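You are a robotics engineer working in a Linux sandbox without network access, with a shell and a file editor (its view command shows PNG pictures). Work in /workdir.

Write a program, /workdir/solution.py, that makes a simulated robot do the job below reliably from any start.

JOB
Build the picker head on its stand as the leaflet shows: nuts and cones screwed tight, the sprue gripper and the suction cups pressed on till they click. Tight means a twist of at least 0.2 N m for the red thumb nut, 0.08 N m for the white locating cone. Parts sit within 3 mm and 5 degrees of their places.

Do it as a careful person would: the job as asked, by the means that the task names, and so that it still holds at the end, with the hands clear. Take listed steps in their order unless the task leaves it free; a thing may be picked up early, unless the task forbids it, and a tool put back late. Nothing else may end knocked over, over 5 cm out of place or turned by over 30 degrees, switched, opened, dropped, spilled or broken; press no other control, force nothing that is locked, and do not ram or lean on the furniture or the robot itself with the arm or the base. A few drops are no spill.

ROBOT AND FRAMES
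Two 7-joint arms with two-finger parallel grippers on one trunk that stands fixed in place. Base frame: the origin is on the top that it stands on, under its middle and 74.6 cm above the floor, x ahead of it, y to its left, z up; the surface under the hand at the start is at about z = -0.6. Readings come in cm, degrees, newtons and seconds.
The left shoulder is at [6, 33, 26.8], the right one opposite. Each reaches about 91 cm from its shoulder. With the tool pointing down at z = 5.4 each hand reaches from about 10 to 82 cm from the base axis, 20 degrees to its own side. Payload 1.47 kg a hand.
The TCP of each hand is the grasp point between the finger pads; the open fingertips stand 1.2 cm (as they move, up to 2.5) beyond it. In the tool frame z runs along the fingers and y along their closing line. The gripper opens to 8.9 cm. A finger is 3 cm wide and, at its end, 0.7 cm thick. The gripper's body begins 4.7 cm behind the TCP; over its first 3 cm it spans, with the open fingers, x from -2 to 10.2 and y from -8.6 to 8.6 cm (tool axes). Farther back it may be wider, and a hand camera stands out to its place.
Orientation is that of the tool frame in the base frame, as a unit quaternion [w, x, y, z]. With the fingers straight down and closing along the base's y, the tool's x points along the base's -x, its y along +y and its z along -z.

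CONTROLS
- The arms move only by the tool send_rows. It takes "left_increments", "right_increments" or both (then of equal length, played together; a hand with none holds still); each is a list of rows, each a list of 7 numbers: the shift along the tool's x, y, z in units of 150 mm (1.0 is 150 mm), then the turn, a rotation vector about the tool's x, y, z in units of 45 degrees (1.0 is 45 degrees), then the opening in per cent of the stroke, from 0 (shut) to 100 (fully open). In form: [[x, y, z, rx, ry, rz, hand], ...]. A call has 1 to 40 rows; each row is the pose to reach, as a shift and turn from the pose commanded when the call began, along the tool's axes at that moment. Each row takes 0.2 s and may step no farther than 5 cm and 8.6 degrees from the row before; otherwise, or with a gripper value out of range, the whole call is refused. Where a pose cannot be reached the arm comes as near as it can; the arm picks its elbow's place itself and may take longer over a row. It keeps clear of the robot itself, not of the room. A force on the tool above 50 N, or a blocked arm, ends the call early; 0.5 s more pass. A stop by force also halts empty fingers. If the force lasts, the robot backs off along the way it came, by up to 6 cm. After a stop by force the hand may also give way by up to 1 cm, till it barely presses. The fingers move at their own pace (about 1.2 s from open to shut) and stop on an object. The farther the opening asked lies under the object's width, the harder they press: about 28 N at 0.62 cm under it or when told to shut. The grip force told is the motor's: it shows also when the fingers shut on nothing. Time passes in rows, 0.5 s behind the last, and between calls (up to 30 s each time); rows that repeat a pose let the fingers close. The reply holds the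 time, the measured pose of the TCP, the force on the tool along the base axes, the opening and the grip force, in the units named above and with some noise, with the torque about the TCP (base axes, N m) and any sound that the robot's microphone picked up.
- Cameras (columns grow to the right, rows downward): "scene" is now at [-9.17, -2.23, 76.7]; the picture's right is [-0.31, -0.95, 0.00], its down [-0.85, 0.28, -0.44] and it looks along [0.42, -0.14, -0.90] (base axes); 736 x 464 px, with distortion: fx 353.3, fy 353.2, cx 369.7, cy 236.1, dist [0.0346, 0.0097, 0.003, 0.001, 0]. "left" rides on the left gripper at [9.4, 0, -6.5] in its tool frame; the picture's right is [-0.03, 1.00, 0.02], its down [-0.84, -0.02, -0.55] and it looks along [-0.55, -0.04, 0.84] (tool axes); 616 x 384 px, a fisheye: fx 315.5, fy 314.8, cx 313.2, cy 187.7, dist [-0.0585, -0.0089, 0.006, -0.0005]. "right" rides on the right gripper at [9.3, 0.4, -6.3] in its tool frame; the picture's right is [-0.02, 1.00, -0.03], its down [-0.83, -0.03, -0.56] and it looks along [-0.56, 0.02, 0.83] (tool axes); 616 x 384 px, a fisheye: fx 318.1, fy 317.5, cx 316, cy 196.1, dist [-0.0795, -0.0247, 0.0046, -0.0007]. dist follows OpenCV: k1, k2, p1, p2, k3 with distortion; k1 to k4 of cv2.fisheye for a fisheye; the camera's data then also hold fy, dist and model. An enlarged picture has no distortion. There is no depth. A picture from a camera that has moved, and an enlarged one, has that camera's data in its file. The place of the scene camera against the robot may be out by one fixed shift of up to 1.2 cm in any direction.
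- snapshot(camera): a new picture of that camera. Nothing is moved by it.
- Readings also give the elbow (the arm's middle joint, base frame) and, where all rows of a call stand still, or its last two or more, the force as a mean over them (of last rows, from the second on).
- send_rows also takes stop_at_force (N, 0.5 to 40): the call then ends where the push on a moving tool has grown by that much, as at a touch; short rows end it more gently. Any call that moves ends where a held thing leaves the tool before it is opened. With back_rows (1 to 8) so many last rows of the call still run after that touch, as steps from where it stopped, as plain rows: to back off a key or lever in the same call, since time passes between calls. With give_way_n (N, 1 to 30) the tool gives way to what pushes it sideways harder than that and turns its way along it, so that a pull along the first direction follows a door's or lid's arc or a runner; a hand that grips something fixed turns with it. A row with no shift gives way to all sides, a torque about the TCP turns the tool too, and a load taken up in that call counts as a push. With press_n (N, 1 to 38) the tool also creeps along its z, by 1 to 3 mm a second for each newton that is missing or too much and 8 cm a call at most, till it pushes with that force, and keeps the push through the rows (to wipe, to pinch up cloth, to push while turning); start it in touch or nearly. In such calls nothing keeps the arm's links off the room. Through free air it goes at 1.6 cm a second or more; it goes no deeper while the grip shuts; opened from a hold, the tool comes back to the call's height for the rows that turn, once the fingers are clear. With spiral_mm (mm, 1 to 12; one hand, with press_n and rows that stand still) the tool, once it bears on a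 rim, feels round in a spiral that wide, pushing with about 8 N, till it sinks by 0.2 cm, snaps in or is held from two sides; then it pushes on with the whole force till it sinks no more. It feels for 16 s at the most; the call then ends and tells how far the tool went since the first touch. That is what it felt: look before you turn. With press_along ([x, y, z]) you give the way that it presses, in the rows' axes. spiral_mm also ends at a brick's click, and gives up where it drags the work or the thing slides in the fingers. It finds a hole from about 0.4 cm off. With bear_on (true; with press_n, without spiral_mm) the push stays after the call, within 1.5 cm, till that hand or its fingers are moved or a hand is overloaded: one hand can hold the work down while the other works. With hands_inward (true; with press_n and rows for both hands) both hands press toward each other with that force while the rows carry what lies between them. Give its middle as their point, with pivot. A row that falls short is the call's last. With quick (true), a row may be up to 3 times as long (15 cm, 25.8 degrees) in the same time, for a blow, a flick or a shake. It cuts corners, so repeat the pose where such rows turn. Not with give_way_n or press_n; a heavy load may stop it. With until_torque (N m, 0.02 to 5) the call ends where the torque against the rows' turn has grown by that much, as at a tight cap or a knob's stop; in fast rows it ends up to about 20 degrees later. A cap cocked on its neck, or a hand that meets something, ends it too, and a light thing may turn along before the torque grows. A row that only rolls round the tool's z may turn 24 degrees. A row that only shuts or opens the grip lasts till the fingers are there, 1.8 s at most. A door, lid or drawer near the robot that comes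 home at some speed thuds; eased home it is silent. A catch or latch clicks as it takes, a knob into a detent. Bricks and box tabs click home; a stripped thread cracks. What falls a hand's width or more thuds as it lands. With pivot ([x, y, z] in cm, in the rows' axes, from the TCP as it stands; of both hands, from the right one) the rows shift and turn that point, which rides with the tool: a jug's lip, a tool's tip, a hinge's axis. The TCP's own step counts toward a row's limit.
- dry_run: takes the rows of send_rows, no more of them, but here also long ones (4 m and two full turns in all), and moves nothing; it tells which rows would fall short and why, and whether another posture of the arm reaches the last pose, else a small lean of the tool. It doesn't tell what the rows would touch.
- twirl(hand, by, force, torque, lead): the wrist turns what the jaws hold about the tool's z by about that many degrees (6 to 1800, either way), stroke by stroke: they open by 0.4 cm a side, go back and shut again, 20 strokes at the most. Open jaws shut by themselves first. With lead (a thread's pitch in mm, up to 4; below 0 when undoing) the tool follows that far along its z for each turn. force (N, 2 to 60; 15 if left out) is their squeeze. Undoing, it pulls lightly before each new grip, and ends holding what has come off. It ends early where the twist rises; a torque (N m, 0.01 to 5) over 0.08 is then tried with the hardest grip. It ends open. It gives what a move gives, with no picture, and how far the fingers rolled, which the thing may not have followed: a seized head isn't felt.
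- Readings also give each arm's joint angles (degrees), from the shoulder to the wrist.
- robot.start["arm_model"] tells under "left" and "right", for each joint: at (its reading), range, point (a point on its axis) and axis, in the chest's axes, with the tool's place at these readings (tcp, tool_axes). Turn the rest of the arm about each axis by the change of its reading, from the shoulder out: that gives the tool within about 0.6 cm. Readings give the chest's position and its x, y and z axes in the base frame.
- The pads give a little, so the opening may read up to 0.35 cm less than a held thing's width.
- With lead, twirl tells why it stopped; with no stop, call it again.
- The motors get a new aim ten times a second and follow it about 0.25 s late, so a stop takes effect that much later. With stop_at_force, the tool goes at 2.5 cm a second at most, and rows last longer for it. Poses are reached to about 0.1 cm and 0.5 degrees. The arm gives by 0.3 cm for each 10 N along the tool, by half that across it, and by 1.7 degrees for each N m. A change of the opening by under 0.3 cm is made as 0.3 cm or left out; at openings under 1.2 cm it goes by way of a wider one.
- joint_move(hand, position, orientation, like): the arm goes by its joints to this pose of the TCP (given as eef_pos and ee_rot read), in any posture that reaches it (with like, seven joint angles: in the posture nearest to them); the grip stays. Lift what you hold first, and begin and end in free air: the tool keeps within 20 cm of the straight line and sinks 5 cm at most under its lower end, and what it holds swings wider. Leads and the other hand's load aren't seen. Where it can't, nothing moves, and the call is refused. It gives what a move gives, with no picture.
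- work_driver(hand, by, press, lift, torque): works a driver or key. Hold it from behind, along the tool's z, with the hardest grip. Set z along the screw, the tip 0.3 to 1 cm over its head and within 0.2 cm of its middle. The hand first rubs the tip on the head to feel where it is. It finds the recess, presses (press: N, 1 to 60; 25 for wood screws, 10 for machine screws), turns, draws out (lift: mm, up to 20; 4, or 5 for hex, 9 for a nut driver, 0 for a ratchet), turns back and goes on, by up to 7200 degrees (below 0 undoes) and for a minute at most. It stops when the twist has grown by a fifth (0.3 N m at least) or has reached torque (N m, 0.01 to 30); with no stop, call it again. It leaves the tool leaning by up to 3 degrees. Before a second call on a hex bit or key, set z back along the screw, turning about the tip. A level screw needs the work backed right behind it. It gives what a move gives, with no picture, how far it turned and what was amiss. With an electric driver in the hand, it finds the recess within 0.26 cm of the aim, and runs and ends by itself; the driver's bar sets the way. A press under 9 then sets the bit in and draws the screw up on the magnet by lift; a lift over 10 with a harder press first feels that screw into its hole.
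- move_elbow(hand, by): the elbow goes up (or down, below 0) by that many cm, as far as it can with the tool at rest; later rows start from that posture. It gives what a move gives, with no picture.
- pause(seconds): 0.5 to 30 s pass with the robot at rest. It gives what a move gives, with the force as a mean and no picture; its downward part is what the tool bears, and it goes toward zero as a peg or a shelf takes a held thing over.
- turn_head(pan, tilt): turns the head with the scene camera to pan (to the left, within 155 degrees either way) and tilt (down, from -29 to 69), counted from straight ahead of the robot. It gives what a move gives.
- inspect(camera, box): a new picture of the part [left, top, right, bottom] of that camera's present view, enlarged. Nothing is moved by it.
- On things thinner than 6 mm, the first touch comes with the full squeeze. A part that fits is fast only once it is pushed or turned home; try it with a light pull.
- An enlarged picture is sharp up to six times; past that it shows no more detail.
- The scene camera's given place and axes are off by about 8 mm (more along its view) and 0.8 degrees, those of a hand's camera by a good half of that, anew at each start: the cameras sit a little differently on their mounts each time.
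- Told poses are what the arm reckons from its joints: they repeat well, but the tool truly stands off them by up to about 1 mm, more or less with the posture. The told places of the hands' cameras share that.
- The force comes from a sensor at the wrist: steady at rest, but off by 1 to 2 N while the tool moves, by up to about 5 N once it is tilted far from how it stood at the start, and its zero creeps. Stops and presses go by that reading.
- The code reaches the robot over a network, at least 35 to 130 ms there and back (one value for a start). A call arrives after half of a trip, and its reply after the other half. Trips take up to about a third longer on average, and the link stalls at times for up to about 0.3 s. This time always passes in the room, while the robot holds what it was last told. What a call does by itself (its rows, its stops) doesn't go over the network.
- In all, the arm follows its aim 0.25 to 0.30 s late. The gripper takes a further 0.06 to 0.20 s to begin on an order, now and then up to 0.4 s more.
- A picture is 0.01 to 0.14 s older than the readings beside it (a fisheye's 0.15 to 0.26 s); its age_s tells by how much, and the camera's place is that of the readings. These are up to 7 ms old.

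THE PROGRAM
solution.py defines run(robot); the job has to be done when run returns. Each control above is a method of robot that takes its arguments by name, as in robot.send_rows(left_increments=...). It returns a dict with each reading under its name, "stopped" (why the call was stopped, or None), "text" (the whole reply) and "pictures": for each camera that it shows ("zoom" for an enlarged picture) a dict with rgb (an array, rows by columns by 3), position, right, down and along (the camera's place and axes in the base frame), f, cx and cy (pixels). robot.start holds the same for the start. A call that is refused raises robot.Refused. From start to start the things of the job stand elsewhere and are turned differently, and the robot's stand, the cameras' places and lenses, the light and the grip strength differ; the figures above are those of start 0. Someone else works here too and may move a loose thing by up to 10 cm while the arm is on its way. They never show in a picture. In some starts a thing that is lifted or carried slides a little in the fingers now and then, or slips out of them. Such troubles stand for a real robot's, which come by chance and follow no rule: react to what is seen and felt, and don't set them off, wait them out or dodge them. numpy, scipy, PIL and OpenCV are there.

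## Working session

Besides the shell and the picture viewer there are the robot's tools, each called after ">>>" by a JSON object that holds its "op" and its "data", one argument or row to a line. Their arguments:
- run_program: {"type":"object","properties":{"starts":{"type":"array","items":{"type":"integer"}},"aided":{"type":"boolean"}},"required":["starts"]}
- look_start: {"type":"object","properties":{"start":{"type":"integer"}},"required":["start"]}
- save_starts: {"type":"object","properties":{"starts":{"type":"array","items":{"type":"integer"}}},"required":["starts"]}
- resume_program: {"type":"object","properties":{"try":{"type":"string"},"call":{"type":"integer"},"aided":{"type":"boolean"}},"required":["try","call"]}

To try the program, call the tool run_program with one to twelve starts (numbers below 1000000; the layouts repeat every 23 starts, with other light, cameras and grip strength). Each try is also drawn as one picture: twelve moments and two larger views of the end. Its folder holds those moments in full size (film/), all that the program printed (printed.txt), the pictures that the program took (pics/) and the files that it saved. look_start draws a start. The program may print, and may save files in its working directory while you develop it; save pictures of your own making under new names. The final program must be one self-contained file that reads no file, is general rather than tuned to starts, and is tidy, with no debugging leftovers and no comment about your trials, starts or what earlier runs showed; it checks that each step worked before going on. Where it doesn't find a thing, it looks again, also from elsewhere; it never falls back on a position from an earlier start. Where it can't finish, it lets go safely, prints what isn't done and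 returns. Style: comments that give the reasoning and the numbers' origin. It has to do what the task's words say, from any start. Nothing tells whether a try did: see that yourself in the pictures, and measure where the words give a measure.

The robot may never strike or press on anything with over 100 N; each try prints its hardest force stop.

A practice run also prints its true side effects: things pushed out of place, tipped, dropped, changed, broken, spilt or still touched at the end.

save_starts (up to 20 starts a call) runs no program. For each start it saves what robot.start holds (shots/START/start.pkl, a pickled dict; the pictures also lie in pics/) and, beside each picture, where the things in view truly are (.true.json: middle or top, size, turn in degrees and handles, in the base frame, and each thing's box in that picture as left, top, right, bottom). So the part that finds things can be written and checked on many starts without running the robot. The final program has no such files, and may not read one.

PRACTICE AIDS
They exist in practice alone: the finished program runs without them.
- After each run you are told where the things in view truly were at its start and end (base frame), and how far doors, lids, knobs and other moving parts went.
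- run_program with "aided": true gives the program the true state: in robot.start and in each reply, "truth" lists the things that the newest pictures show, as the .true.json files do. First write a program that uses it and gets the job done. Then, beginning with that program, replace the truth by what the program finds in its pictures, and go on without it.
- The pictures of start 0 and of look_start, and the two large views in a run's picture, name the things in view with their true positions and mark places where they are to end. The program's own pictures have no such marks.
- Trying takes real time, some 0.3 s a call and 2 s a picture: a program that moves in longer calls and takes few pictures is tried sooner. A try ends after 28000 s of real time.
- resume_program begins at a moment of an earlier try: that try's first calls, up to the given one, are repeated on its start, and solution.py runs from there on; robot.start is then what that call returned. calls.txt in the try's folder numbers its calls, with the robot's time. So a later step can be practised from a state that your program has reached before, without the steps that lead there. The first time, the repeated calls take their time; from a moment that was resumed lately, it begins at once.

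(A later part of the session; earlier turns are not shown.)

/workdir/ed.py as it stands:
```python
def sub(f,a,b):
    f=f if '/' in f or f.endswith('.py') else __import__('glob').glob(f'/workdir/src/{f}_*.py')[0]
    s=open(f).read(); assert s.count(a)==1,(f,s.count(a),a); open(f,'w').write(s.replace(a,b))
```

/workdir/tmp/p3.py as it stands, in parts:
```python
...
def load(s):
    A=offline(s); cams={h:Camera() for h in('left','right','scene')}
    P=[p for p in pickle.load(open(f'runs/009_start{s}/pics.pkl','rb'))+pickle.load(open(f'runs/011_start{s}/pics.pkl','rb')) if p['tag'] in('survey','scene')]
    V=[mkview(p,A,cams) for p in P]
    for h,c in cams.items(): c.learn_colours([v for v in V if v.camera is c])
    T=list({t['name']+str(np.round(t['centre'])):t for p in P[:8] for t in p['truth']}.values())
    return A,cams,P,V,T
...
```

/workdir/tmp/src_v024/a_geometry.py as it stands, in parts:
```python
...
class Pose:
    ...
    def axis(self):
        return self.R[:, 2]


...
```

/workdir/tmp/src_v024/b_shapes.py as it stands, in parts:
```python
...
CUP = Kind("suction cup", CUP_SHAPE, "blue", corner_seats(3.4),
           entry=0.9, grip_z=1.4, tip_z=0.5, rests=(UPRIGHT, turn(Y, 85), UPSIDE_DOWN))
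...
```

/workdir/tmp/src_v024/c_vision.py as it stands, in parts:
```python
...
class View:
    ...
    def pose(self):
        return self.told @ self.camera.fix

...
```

```bash
cd /workdir && PYTHONPATH=. python3 - <<'P'
from ed import sub
sub('h','''        """See how the part lies in the fingers. They squeeze a cup oval."""''','''        """See how the part lies in the fingers. They squeeze a cup oval, unless by its ends."""''')
sub('h','''        if part.kind is CUP:
            across''','''        if part.kind is CUP and abs(arm.load.pose.axis[1]) < 0.7:
            across''')
P
cat src/a_geometry.py; sed -n 150,190p src/b_shapes.py
```

```text
"""Builds the picker head on its stand in the leaflet's order: the rails, the thumb nuts, the
locating cones, the sprue gripper, the cup stems and the suction cups.

The head camera finds the bench. The hand cameras then map it from above: the stand, the parts
and whatever the arms must keep clear of. There is no depth, so each thing is a known shape whose
edges are fitted to those in the pictures. The stand also serves to calibrate the hand cameras.

Each part is located from close by, stood upright if it lies, measured in the fingers, lowered
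onto its seat with a force stop, twirled tight or pressed home, and then looked at. A step that
goes wrong raises Trouble, and the work goes on from what is seen then.

Lengths are in cm, angles in degrees and forces in N. Places are in the base frame unless
another is named.
"""

import copy
import heapq
import itertools
import re
from contextlib import contextmanager
from dataclasses import dataclass, replace
from functools import cached_property, lru_cache

import cv2
import numpy as np
from scipy import ndimage
from scipy.spatial.distance import cdist
from scipy.spatial.transform import Rotation

# ---------------------------------------------------------------- geometry

X, Y, Z = np.eye(3)
norm = np.linalg.norm


def unit(v):
    return v / np.maximum(norm(v, axis=-1, keepdims=True), 1e-12)


def turn(axis, degrees):
    """Rotation matrix about a unit axis."""
    return cv2.Rodrigues(np.asarray(axis, float) * np.radians(degrees))[0]


def turn_vector(R):
    """Rotation vector of a matrix, in degrees."""
    return Rotation.from_matrix(R).as_rotvec(degrees=True)


def angle_between(a, b):
    return np.degrees(np.arctan2(norm(np.cross(a, b)), np.dot(a, b)))


def turn_onto(a, b):
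    """The smallest rotation that takes direction a to direction b."""
    return turn(unit(np.cross(a, b)), angle_between(a, b))


def heading(v):
    return np.degrees(np.arctan2(v[1], v[0]))


def toward(degrees):
    return turn(Z, degrees) @ X


def level_distance(a, b):
    return norm((a - b)[..., :2], axis=-1)


def wrap(degrees):
    return (degrees + 180) % 360 - 180


def pointing_down(yaw, pitch=0, roll=0):
    """Tool axes with the fingers down; a positive pitch lifts the camera's side."""
    return turn(Z, yaw) @ np.diag([-1.0, 1, -1]) @ turn(Y, pitch) @ turn(X, roll)


class Pose:
    """A rigid placement: axes R and origin p."""

    def __init__(self, R=np.eye(3), p=(0, 0, 0)):
        self.R, self.p = np.array(R, float), np.array(p, float)

    def __matmul__(self, other):
        return Pose(self.R @ other.R, self.R @ other.p + self.p)

    def __call__(self, points):
        return np.asarray(points) @ self.R.T + self.p

    def local(self, points):
        return (np.asarray(points) - self.p) @ self.R

    def inverse(self):
        return Pose(self.R.T, -self.p @ self.R)

    def shifted(self, by):
        return Pose(self.R, self.p + by)

    def turned(self, R, about):
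        return Pose(R @ self.R, R @ (self.p - about) + about)

    def nudged(self, step, about=None):
        """Turned by step[3:6] (degrees) about a point, then shifted by step[:3]."""
        about = self.p if about is None else about
        return self.turned(turn(step[3:6], 1), about).shifted(step[:3])

    def towards(self, other, share):
        step = np.r_[other.p - self.p, turn_vector(other.R @ self.R.T)]
        return self.nudged(step * share)

    @property
    def axis(self):
        return self.R[:, 2]


# ------------------------------------------------------------------ shapes
# Each piece gives points and tangents on the edges that an eye may see. Solid
# pieces also give a signed distance and points on their skin, which serve for
# hiding and for clearance.

def lattice(*steps):
    """All combinations of the given coordinates, along a last axis."""
    return np.stack(np.meshgrid(*steps, indexing="ij"), -1).astype(float)


def spaced(a, b, spacing):
    """Even steps from a to b, both included, no longer than `spacing`."""
    return np.linspace(a, b, int(np.ceil(norm(np.subtract(b, a)) / spacing)) + 1)


def line_samples(a, b, count):
    a, b = np.asarray(a, float), np.asarray(b, float)
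    share = (np.arange(count)[:, None] + 1) / (count + 1)
    return a + share * (b - a), np.tile(unit(b - a), (count, 1))


def ring_samples(centre, radius, count):
    a = np.arange(count) * 2 * np.pi / count
    out = np.c_[np.cos(a), np.sin(a), 0 * a]
    return centre + radius * out, np.cross(Z, out)


class Box:
    def __init__(self, size_x, size_y, z0, z1, at=(0, 0), counts=(12, 12, 12)):
        self.middle = np.array([*at, (z0 + z1) / 2])
        self.half = np.array([size_x, size_y, z1 - z0]) / 2
        self.counts = counts

    def distance(self, points):
        d = abs(points - self.middle) - self.half
        return norm(np.maximum(d, 0), axis=-1) + np.minimum(d.max(-1), 0)

    def skin(self, spacing):
        points = lattice(*(spaced(-h, h, spacing) for h in self.half))
        return self.middle + points[(abs(points) > self.half - 1e-6).any(-1)]

    def edges(self, eye):
        for k, signs in itertools.product(range(3), itertools.product((-1, 1), repeat=2)):
            ends = [self.middle + self.half * np.insert(signs, k, end) for end in (-1, 1)]
            yield line_samples(*ends, self.counts[k])


class Lathe:
    """A solid turned about z from a profile of (radius, z) corners."""

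    def __init__(self, profile, at=(0, 0), count=36, rims=None):
        self.r, self.z = np.array(profile, float).T
        self.at, self.count = np.array([*at, 0.0]), count
        self.rims = range(len(profile)) if rims is None else rims
        self.middle = self.at + Z * (self.z[0] + self.z[-1]) / 2
        self.half = np.array([self.r.max(), self.r.max(), np.ptp(self.z) / 2])

    def distance(self, points):
        r = np.hypot(points[..., 0] - self.at[0], points[..., 1] - self.at[1])
        z = points[..., 2]
        corner_r, corner_z = np.r_[0, self.r, 0], np.r_[self.z[0], self.z, self.z[-1]]
        run, rise = np.diff(corner_r), np.diff(corner_z)
        dr, dz = r[..., None] - corner_r[:-1], z[..., None] - corner_z[:-1]
        share = np.clip((dr * run + dz * rise) / (run ** 2 + rise ** 2), 0, 1)
        gap = np.hypot(dr - share * run, dz - share * rise).min(-1)
        return np.where(r < np.interp(z, self.z, self.r, left=-1, right=-1), -gap, gap)

    def skin(self, spacing):
        corners = np.c_[np.r_[0, self.r, 0], np.r_[self.z[0], self.z, self.z[-1]]]
        profile = np.vstack([spaced(a, b, spacing)[1:] for a, b in zip(corners, corners[1:])])
        return np.vstack([ring_samples(self.at + Z * z, r, int(2 * np.pi * r / spacing) + 1)[0]
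                          for r, z in profile])

    def edges(self, eye):
        for i in self.rims:
            yield ring_samples(self.at + Z * self.z[i], self.r[i], self.count)
        eye = eye - self.at
        for r0, z0, r1, z1 in zip(self.r, self.z, self.r[1:], self.z[1:]):
            if z1 - z0 < 0.25:           # too short to show as an edge of its own
                continue
            # A cone's outline runs where the line of sight grazes it.
            cosine = (r0 + (r1 - r0) * (eye[2] - z0) / (z1 - z0)) / max(norm(eye[:2]), 1e-6)
            for side in (-1, 1) if abs(cosine) < 0.9 else ():
                a = np.arctan2(eye[1], eye[0]) + side * np.arccos(cosine)
                out = np.array([np.cos(a), np.sin(a), 0])
                yield line_samples(self.at + r0 * out + z0 * Z, self.at + r1 * out + z1 * Z,
                                   self.count // (3 if z1 - z0 > 0.73 else 8))


class Tent:
    """A folded card that stands with its ridge along x."""

    def __init__(self, width, depth, height):
        self.middle, self.half = Z * height / 2, np.array([width, depth, height]) / 2
        self.normal = unit(np.array([0, height, depth / 2]))
        self.faces = [np.array([[-1, s, -1], [1, s, -1], [1, 0, 1], [-1, 0, 1]]) * self.half
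                      + self.middle for s in (-1, 1)]

    def distance(self, points):
        over_face = abs(points) @ self.normal - self.normal[1] * self.half[1]
        return np.maximum(over_face, (abs(points - self.middle) - self.half).max(-1))

    def skin(self, spacing):
        return np.vstack([spaced(low, high, spacing) for a, b, c, d in self.faces
                          for low, high in zip(spaced(a, b, spacing), spaced(d, c, spacing))])

    def edges(self, eye):
        for corners, k in itertools.product(self.faces, range(3)):
            yield line_samples(corners[k - 1], corners[k], 30)


class Hole:
    """The rim of a bore along z."""

    def __init__(self, centre, radius, count=24):
        self.rim = ring_samples(np.array(centre, float), radius, count)

    def edges(self, eye):
        yield self.rim


class Pocket:
    """The rim of a rectangular recess about the z axis."""

    def __init__(self, size_x, size_y, z):
        self.corners = np.array([[-1, -1, 1], [1, -1, 1], [1, 1, 1], [-1, 1, 1]]) * [
            size_x / 2, size_y / 2, z]

    def edges(self, eye):
        for k in range(4):
            yield line_samples(self.corners[k - 1], self.corners[k], 10)


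class Shape:
    def __init__(self, solids, marks=()):
        self.solids, self.marks, self.pieces = solids, marks, [*solids, *marks]
        low = np.min([s.middle - s.half for s in solids], 0)
        high = np.max([s.middle + s.half for s in solids], 0)
        self.middle, self.half = (low + high) / 2, (high - low) / 2

    def distance(self, points, within=3.0):
        """Signed distance, cut off at `within` so that far points cost little."""
        gap = np.full(points.shape[:-1], float(within))
        near = (abs(points - self.middle) < self.half + within).all(-1)
        if near.any():
            points, least = points[near], gap[near]
            for solid in self.solids:
                close = (abs(points - solid.middle) < solid.half + within).all(-1)
                if close.any():
                    least[close] = np.minimum(least[close], solid.distance(points[close]))
            gap[near] = least
        return gap

    @lru_cache(maxsize=None)
    def skin(self, spacing):
        return np.vstack([solid.skin(spacing) for solid in self.solids])

    def edges(self, eye):
        points, tangents = zip(*(edge for piece in self.pieces for edge in piece.edges(eye)))
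        return np.vstack(points), np.vstack(tangents)


class Flattened(Shape):
    """A soft shape, pressed together along its y."""

    def __init__(self, shape, ratio):
        super().__init__(shape.solids)
        self.ratio = np.array([1, ratio, 1])

    def distance(self, points, within=3.0):
        return super().distance(points / self.ratio, within)

    def edges(self, eye):
        points, tangents = super().edges(eye / self.ratio)
        return points * self.ratio, unit(tangents * self.ratio)


@dataclass(eq=False)
class Body:
    """A shape at a place, enlarged by a factor."""
    shape: Shape
    pose: Pose
    scale: float = 1.0

    @cached_property
    def middle(self):
        return self.point(self.shape.middle)

    @cached_property
    def radius(self):
        return self.scale * norm(self.shape.half)

    def point(self, local):
        return self.pose(self.scale * np.asarray(local, float))

    def at(self, pose):
        return replace(self, pose=pose)

    def shifted(self, by):
        return self.at(self.pose.shifted(by))

    def moved(self, by):
        return self.at(by @ self.pose)

    def spun(self, degrees, axis=Z):
        return self.at(self.pose.turned(turn(axis, degrees), self.middle))

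    def skin(self, spacing):
        return self.point(self.shape.skin(spacing))

    def resting_on(self, level):
        return self.shifted(Z * (level - self.skin(0.4)[:, 2].min()))

    def distance(self, points, within=3.0):
        local = self.pose.local(points) / self.scale
        return self.scale * self.shape.distance(local, within / self.scale)

    def edges(self, eye):
        points, tangents = self.shape.edges(self.pose.local(eye) / self.scale)
        return points, tangents @ self.pose.R.T


def in_sight(points, eye, bodies):
    """Which points no body hides from the eye. The rays are probed densely at first, where they
    graze a point's own body, and for 12 cm in all: by then they are above any part."""
    lengths = np.r_[0.04, 0.08, np.arange(0.15, 2, 0.15), np.arange(2, 12, 0.3)]
    to_eye = eye - points
    lengths = np.minimum(lengths, norm(to_eye, axis=1)[:, None])
    probes = points[:, None] + unit(to_eye)[:, None] * lengths[..., None]
    seen = np.ones(len(points), bool)
    for body in bodies:
        if seen.any() and norm(points - body.middle, axis=1).min() < body.radius + 12:
            seen[seen] = body.distance(probes[seen], 0.01).min(1) > -0.006
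    return seen
FULL_OPENING = 8.9
SQUEEZE = 1.0                # so far under its width, a hard part gets 28 N and a rubber cup 10 N


def fingertip(opening):
    """The tips ride on 5.5 cm links: 1.2 cm past the TCP when open, 2.5 at most."""
    return np.sqrt(5.5 ** 2 - (opening / 2 - 0.85) ** 2) - 2.97


def finger_shape(opening):
    tip, gap = fingertip(opening), opening / 2
    knuckle = 4.3 + 0.49 * opening + 0.7 * (opening > 1)
    pieces = [(3.1, gap, gap + 0.68, tip - 4, tip),          # pad
              (1.7, gap, gap + 1.25, tip - 4, tip - 1),      # its backing
              (2.9, gap, gap + 1.7, -4.7, tip - 4),          # hinge
              (1.4, gap, (gap + knuckle) / 2 + 0.8, -4.7, tip - 5),
              (1.4, gap, min(knuckle, 8.6), -8.5, tip - 6)]
    return Shape([Box(width, y1 - y0, z0, z1, (0, s * (y0 + y1) / 2))
                  for width, y0, y1, z0, z1 in pieces for s in SIDES])


PALM = Shape([Box(4.4, 10.2, -7, -4.7, (0.2, 0)), Box(7.6, 10.2, -15, -7, (0.1, 0)),
              Box(2.6, 3.4, -12.1, -8.1, (-4.4, 0)),             # plug
              Box(3.6, 3, -10, -5.9, (9.2, 0.2)),                # camera
              Box(6, 1.6, -14.5, -8.5, (6.6, 0.2))])             # its stalk


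def balls(points, radius):
    return np.c_[points, np.full(len(points), radius)]


@lru_cache(maxsize=None)
def hand_balls(opening):
    """Points on the fingers and on the rest of the hand, each with the gap that it must keep.
    The fingers are placed after a close look, to about 1 mm, so that 1.4 mm will do for them."""
    fingers = finger_shape(min(opening, FULL_OPENING)).solids
    return (np.vstack([balls(solid.skin(0.55), 0.14) for solid in fingers[:4]]),
            np.vstack([*(balls(solid.skin(1.3), 0.6) for solid in fingers[4:]),
                       balls(PALM.skin(1.6), 0.7)]))
```

```bash
cd /workdir && cat src/d_arm.py src/f_room.py
```

```text
# ---------------------------------------------------------------- the arms

TOUCH = 4                    # a force stop: twice what the wrist's reading is off while it moves
LIGHT_TOUCH = 3              # enough at a creep, where the reading is steadier


def between(corners, step, degrees):
    """Poses along straight lines from the first corner (left out) through the others."""
    poses = []
    for a, b in zip(corners, corners[1:]):
        count = max(norm(b.p - a.p) / step, norm(turn_vector(a.R.T @ b.R)) / degrees, 1)
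        poses += [a.towards(b, share) for share in np.linspace(0, 1, int(np.ceil(count)) + 1)[1:]]
    return poses


class Trouble(Exception):
    """A step did not go as planned. With `look_again`, things may lie elsewhere now."""

    def __init__(self, what, look_again=True):
        super().__init__(what)
        self.look_again = look_again


class NoRoom(Trouble):
    """No plan keeps the margins."""


class Link:
    """The line to the robot; it keeps the newest readings and counts the clicks heard."""

    def __init__(self, robot):
        self.robot, self.readings, self.clicks = robot, dict(robot.start), 0

    def __call__(self, control, **arguments):
        try:
            reply = getattr(self.robot, control)(**arguments)
        except self.robot.Refused as refusal:
            raise Trouble(f"the robot refused: {refusal}", look_again=False) from refusal
        self.readings.update(reply)
        self.clicks += any(line.startswith("heard") and ("snap" in line or "click" in line)
                           for line in reply["text"].splitlines())
        return reply


class Arm:
    def __init__(self, link, name):
        self.link, self.name = link, name
        start = link.robot.start
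        model, chest = start["arm_model"][name], np.array(start["chest position"])
        self.zero = np.array(model["at"])
        # Some degrees of each range are kept for the straight moves that follow a posture.
        self.limits = np.array(model["range"]) + np.outer([5, 3, 5, 1, 5, 5, 8], [1, -1])
        self.points, self.axes = np.array(model["point"]) + chest, unit(np.array(model["axis"]))
        self.tool = Pose(np.array(model["tool_axes"]).T, model["tcp"] + chest)
        upright, points, axes = self.forward(np.zeros(7))
        self.shoulder, self.senses = points[0], np.sign(axes.sum(1))
        self.links = points[3] - points[0], points[5] - points[3], upright.p - points[5]
        self.opening = FULL_OPENING
        self.load = None                                  # the part held, in the tool's frame
        self.trail = []                                   # the postures that it has swung from
        self.balks = []                                   # the swings that have just fallen short
        self.inward = -np.sign(self.shoulder[1])          # the arms are mirror images
        self.camera = Camera()
        self.lens = View(start["pictures"][name], self.camera)
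        self.mount = self.pose.inverse() @ self.lens.told

    def reading(self, what):
        return np.array(self.link.readings[f"{self.name}_{what}"], float)

    @property
    def pose(self):
        w, x, y, z = self.reading("ee_rot")
        return Pose(Rotation.from_quat([x, y, z, w]).as_matrix(), self.reading("eef_pos"))

    @property
    def joints(self):
        return self.reading("joint angles")

    @property
    def width(self):
        return float(self.reading("gripper_width"))

    def forward(self, joints):
        """The tool's pose, and a point and the direction of each joint's axis."""
        R, shift, points, axes = np.eye(3), np.zeros(3), [], []
        for point, axis, angle in zip(self.points, self.axes, joints - self.zero):
            points.append(R @ point + shift)
            axes.append(R @ axis)
            R = R @ turn(axis, angle)
            shift = points[-1] - R @ point
        return Pose(R, shift) @ self.tool, np.array(points), np.array(axes)

    def balls(self, joints):
        """Balls that fill the arm: its column, its upper arm, its forearm and its wrist."""
        tool, points, axes = self.forward(joints)
        axes = axes * self.senses[:, None]
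        shoulder, elbow, wrist = points[1::2]
        out, up, across, on = axes[1] * self.inward, axes[2], -axes[3] * self.inward, axes[4]

        def chain(radius, *corners):
            lines = [spaced(a, b, 4.1) for a, b in zip(corners, corners[1:])]
            return balls(np.vstack(lines), radius)

        return (chain(5, shoulder - 24 * Z, shoulder),
                chain(5.3, shoulder - out, shoulder + 8 * out, shoulder + 8 * out + 15 * up,
                      shoulder + 13 * up, shoulder + 22 * up),
                chain(4.9, elbow - 2 * across, elbow + 7 * across, wrist + 6 * across - 24 * on,
                      wrist - 20 * on, wrist - 10 * on),
                chain(4.2, wrist - 8 * on, wrist + 4 * axes[5], wrist - 4 * axes[5], wrist,
                      tool(-25 * Z), tool(-17 * Z)))

    def posture(self, goal):
        """Joint angles for a pose with the elbow straight up and the wrist least bent, or None.

        Each angle of the last joint fixes the wrist's place and so the arm's triangle. The
        right one is where the forearm stands square to the axis of the sixth joint."""
        upper, fore, hand = self.links
        l1, l2 = norm(upper), norm(fore)

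        def solve(q7):
            x6 = -np.cos(q7)[:, None] * goal.R[:, 0] + np.sin(q7)[:, None] * goal.R[:, 1]
            y6 = -np.sin(q7)[:, None] * goal.R[:, 0] - np.cos(q7)[:, None] * goal.R[:, 1]
            x, y, z = (goal.p - hand[2] * goal.axis - hand[0] * x6 - self.shoulder).T
            q1, slope = np.arctan2(y, x), np.arctan2(np.hypot(x, y), z)
            span = norm([x, y, z], axis=0)
            c1, c2 = ((a * a + span ** 2 - b * b) / (2 * a * span) for a, b in ((l1, l2), (l2, l1)))
            q2 = slope - np.arccos(np.clip(c1, -1, 1)) - np.arctan2(upper[0], upper[2])
            lean = slope + np.arccos(np.clip(c2, -1, 1)) - np.arctan2(fore[0], fore[2])
            x4 = np.c_[np.cos(lean) * np.cos(q1), np.cos(lean) * np.sin(q1), -np.sin(lean)]
            z4 = np.c_[np.sin(lean) * np.cos(q1), np.sin(lean) * np.sin(q1), np.cos(lean)]
            q5 = np.arctan2(-(x4 * y6).sum(1), y6[:, 1] * np.cos(q1) - y6[:, 0] * np.sin(q1))
            q6 = np.arctan2(-(z4 * x6).sum(1), z4 @ goal.axis)
            joints = np.degrees([q1, q2, 0 * q1, lean - q2, q5, q6, q7]).T * self.senses
            return joints, (z4 * y6).sum(1), c1 < 0.995

        grid = np.linspace(-np.pi, np.pi, 91)
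        skew = solve(grid)[1]
        k = np.flatnonzero(skew[:-1] * skew[1:] <= 0)
        roots = grid[k] + (grid[1] - grid[0]) * skew[k] / (skew[k] - skew[k + 1])
        joints, skew, reached = solve(roots)
        free = (joints > self.limits[:, 0]) & (joints < self.limits[:, 1])
        joints = joints[reached & free.all(1) & (abs(skew) < 0.02) & (abs(joints[:, 4]) < 115)]
        return joints[abs(joints[:, 4]).argmin()] if len(joints) else None

    def perch(self, bearing, reach, height, yaw=0):
        """A pose with the fingers down, by its bearing and its reach from this arm's column.
        At yaw 0 the camera is on the far side, and the last joint in the middle of its range."""
        return Pose(pointing_down(bearing + 180 + yaw),
                    [*(self.shoulder + reach * toward(bearing))[:2], height])

    def rows(self, poses):
        here, percent = self.pose.inverse(), 100 * self.opening / FULL_OPENING
        return [[*(by.p / 15).tolist(), *(turn_vector(by.R) / 45).tolist(), percent]
                for by in (here @ pose for pose in poses)]

    def send(self, rows, **options):
        return self.link("send_rows", **{f"{self.name}_increments": rows}, **options)

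    def follow(self, corners, step=3.0, **options):
        """Through the poses in straight lines, `step` cm or 7 degrees a row at most. A row takes
        0.2 s and a stop comes 0.3 s late, so the tool runs on by one and a half steps."""
        poses = between([self.pose, *corners], step, 7)
        # 24 rows turn by less than half a turn, so a row's rotation vector is never in doubt.
        for k in range(0, len(poses), 24):
            reply = self.send(self.rows(poses[k:k + 24]), **options)
            if reply["stopped"]:
                break
        return reply

    def slide(self, goal, step=2.0, **options):
        return self.follow([goal], step, **options)

    def stay(self, count=1, **options):
        return self.send([[0.0] * 6 + [100 * self.opening / FULL_OPENING]] * count, **options)

    def set_opening(self, opening):
        self.opening = float(np.clip(opening, 0, FULL_OPENING))
        return self.stay()

    def is_gripping(self):
        """Empty fingers reach the opening asked and stop pressing; even a soft cup takes 5 N.
        Rubber may spring back for a moment, so slack fingers get time to close again."""
        for _ in range(3):
            if self.reading("grasp_force") > 2:
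                return True
            self.stay(2)
        return False

    def bear_down(self, most):
        """Push by about 2 N more at each step; tells whether it came to a click or to that force.
        The loaded arm also gives sideways, by 2 mm for each 10 N. That would tip the work, so
        each step steers it back."""
        start, clicks, rows = self.pose, self.link.clicks, []
        for _ in range(36):
            rows += self.rows([Pose(start.R, [*start.p[:2], self.pose.p[2] - 0.15])])
            if self.send(rows[-1:])["stopped"]:
                return self.link.clicks > clicks
            is_done = self.link.clicks > clicks or self.reading("contact_force")[2] > most
            if is_done or self.pose.p[2] < start.p[2] - 1:
                break
        # Rows count from the pose commanded, not from the one reached: all steps are taken back.
        back = -np.sum(rows, 0)[:6]
        self.send([[*(share * back).tolist(), rows[0][6]] for share in (0.3, 0.6, 1)])
        return is_done

    def swing(self, joints):
        """Straight through the joints' space, in legs so short that the robot takes no detour.
        Rows would let the elbow drift, so they serve only where a leg is refused."""
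        start = self.joints
        self.trail.append(start)
        self.balks.append(joints - start)
        count = int(abs(joints - start)[:6].max() / 45) + 1
        for leg in np.linspace(start, joints, 6 * count + 1)[1:].reshape(count, 6, 7):
            poses = [self.forward(step)[0] for step in leg]
            x, y, z, w = Rotation.from_matrix(poses[-1].R).as_quat().tolist()
            try:
                reply = self.link("joint_move", hand=self.name, position=poses[-1].p.tolist(),
                                  orientation=[w, x, y, z], like=leg[-1].tolist())
            except Trouble:
                reply = self.follow(poses)
            self.check_arrival(reply, poses[-1])
        self.balks = []

    def glide(self, goal, step=2.0):
        """A straight move through free air."""
        self.check_arrival(self.slide(goal, step), goal)

    def check_arrival(self, reply, goal):
        self.check_grip()
        if reply["stopped"] or norm(self.pose.p - goal.p) > 1:
            raise Trouble(f"the {self.name} arm was held up", look_again=bool(reply["stopped"]))

    def check_grip(self):
        if self.load and not self.is_gripping():
            name, self.load = self.load.kind.name, None
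            raise Trouble(f"the {name} left the fingers")

    def can_follow(self, corners):
        """The robot's own word on a straight way, by its model of itself."""
        rows = self.rows(between([self.pose, *corners], 3, 20))
        reply = self.link("dry_run", **{f"{self.name}_increments": rows})
        return "would fall short" not in reply["text"]

    def picture(self, point=None, radius=None):
        """A picture from this hand, enlarged to a ball about a point if one is given."""
        if point is None:
            return self.link("snapshot", camera=self.name)["pictures"][self.name]
        local = (self.pose @ self.mount @ self.camera.fix).local(point)
        half = np.clip(self.lens.focal[0] * np.arctan(radius / norm(local)), 40, 190)
        middle = np.clip(self.lens.pixels(local), half, self.lens.size - half)
        box = np.r_[middle - half, middle + half].astype(int).tolist()
        return self.link("inspect", camera=self.name, box=box)["pictures"]["zoom"]
# ---------------------------------------------------------------- the room

AMPLE = 2.0                  # a gap beyond this is as good as any
SELF_GAP = 0.5               # what the robot itself keeps between its links
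LEAST_CAUTION = 0.1


class Room:
    """What is known of the robot's surroundings. The bench stands in a corner, with a wall
    along its far edge and one along its right end."""

    def __init__(self):
        self.level = TALLEST_THING            # until the bench has been looked over
        self.bench = self.stand = self.leaflet = self.rack = self.clutter = None
        self.loose, self.built = [], []
        self.doubted = []                     # where parts seemed to lie but could not be had
        self.caution = 1.0                    # the share of the usual margins that is kept

    @property
    def scale(self):
        return self.stand.scale

    def fixtures(self):
        foot = self.stand and replace(self.stand, shape=STAND_FOOT)
        return [body for body in (self.stand, foot, self.rack, self.leaflet, *self.built) if body]

    def bodies(self, but=()):
        return [b for b in (*self.fixtures(), *self.loose, *ROBOT_BASE) if b not in but]

    def obstacles(self, but=()):
        """Each obstacle with the margin that its uncertain place calls for."""
        margins = {self.leaflet: 0.5 + 0.5 * self.caution, self.clutter: 0.5,
                   self.rack: 0.15 * self.caution, **dict.fromkeys(MAST, SELF_GAP * self.caution)}
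        return [(body, margins.get(body, 0))
                for body in (*self.bodies(), self.clutter, *BARRED) if body and body not in but]

    def seat(self, kind, place):
        """A part as it is to sit."""
        return Part(kind.shape, Pose(self.stand.pose.R, self.stand.point(place)), self.scale, kind)

    def next_seat(self, kind):
        return self.seat(kind, kind.seats[sum(part.kind is kind for part in self.built)])

    def floor_gap(self, balls):
        """Well past the bench's edge nothing has been looked at, so the hand stays high there."""
        floor = np.where(inset(self.bench, balls[:, :3]) < -12, TALLEST_THING - 5, self.level)
        return (balls[:, 2] - balls[:, 3] - floor).min()

    def gap(self, balls, obstacles):
        """The least gap to the obstacles and to the walls, whose places are known to 3 cm."""
        points, radii = balls[:, :3], balls[:, 3]
        local, half = self.bench.pose.local(points), self.bench.shape.half
        least = np.minimum(half[0] - local[:, 0], half[1] + local[:, 1]) - 3
        middle = points.mean(0)
        size = norm(points - middle, axis=1).max()
        for body, margin in obstacles:
            within = radii.max() + margin + AMPLE
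            if norm(body.middle - middle) < body.radius + size + within:
                least = np.minimum(least, body.distance(points, within) - margin)
        return min((least - radii).min(), AMPLE)

    def gaps_round(self, part, but=()):
        """The shapes have no holes, so what a part stands in overlaps it; that is left out."""
        skin = part.skin(0.4)
        gaps = {body: body.distance(skin, 0.4).min() for body in self.bodies([part, *but])}
        return {body: gap for body, gap in gaps.items() if gap > -0.2}

    def can_shift(self, part, by, but=()):
        way = np.vstack([part.skin(0.4) + share * by for share in (0.2, 0.45, 0.7, 1)])
        return all(body.distance(way, 0.4).min() > min(gap, 0.2) - 0.15
                   for body, gap in self.gaps_round(part, but).items())

    def map_fixtures(self, views):
        """Find what is no part. It stays where it is, so this is done once, from all the pictures
        taken while getting to know the bench."""
        self.leaflet = find_leaflet(views, self.bench, self.level) or self.leaflet
        self.rack = self.clutter = None
        self.rack = find_rack(self.chart(views), self.bench, self.scale, self.level, self.bodies())
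        self.map_parts(views)
        self.map_clutter(views)

    def map_clutter(self, views):
        chart = bench_chart(views, self.bench, 1.0, self.fixtures() + self.loose)
        for body in self.bodies(but=self.loose):
            chart.cross_out(body, 2)
        self.clutter = Clutter(chart, self.level, self.loose)

    def chart(self, views):
        chart = bench_chart(views, self.bench, 0.25, self.fixtures())
        for body in filter(None, (self.leaflet, self.rack)):
            chart.cross_out(body, 0.8)
        return chart

    def doubts(self, part):
        """Reasons to take a find for a mere patch of colour."""
        return (sum(level_distance(part.middle, place) < 2 for place in self.doubted)
                + all(norm(part.middle - foot.pose.p) > 60 for foot in ARM_FEET)
                + bool(self.clutter and self.clutter.distance(part.middle[None], 5) < 5))

    def map_parts(self, views):
        """Find the loose parts, large ones first: a small pattern also fits on a piece of a large
        thing. Gives the finds that are too unsure for the map."""
        self.loose, unsure, chart = [], [], self.chart(views)
        for kind in (RAIL, SPRUE, CONE, STEM, NUT, CUP):
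            found, wanted, free = [], self.lacking(kind), chart.free.copy()
            # Glare or a bystander may have a part's colour, so the unsure ones get rivals.
            while sum(sureness > 1 for sureness, _ in found) < wanted > len(found) - 3:
                sureness, part = pick_out(chart, kind, self.scale, self.level, self.bodies())
                if not part:
                    break
                found.append((sureness - 0.2 * self.doubts(part), part))
                chart.cross_out(part, 0.6)
            chart.free = free
            for sureness, part in sorted(found, key=lambda pair: -pair[0]):
                if sureness > 0.8 and self.lacking(kind):
                    self.loose.append(part)
                    chart.cross_out(part, 0.6)
                else:
                    unsure.append(part)
        return unsure

    def lacking(self, kind):
        return len(kind.seats) - sum(part.kind is kind for part in self.built + self.loose)

    def lies_on_the_work(self, part):
        skin = part.skin(0.4)
        skin = skin[skin[:, 2] > self.stand.pose.p[2] - 0.3]
        return any((body.distance(skin) < 0.4).any() for body in (self.stand, *self.built))

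    def free_spots(self, arms, near):
        """Roomy places on the bench, best first: on the way from a point to the stand, and in
        easy reach of both arms, which is 27 to 59 cm. The rails will reach 11 cm from the stand's
        middle, and near the bench's edge a part might roll off."""
        half = self.bench.shape.half - 7
        spots = self.bench.pose(lattice(*(spaced(-h, h, 2) for h in half[:2]), [0]).reshape(-1, 3))
        spots[:, 2] = self.level + 1
        space = np.min([body.distance(spots, 11) - margin for body, margin in self.obstacles()], 0)
        to_stand = level_distance(spots, self.stand.middle)
        space = np.minimum(space, to_stand - 11)
        cost = np.maximum(10 - space, 0) + (level_distance(spots, near) + to_stand) / 15
        cost += np.maximum(15 - inset(self.bench, spots), 0) / 2
        for arm in arms:
            cost += np.maximum(abs(level_distance(spots, arm.shoulder) - 43) - 16, 0) / 2
        cost += np.maximum(14 - spots[:, 0], 0)         # beside and behind the mast it is cramped
        found = []
        for k in np.argsort(cost):
            if len(found) < 14 and space[k] > 4 and all(norm(spots[k] - s) > 5 for s in found):
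                found.append(spots[k])
        return [spot - Z for spot in found]
```

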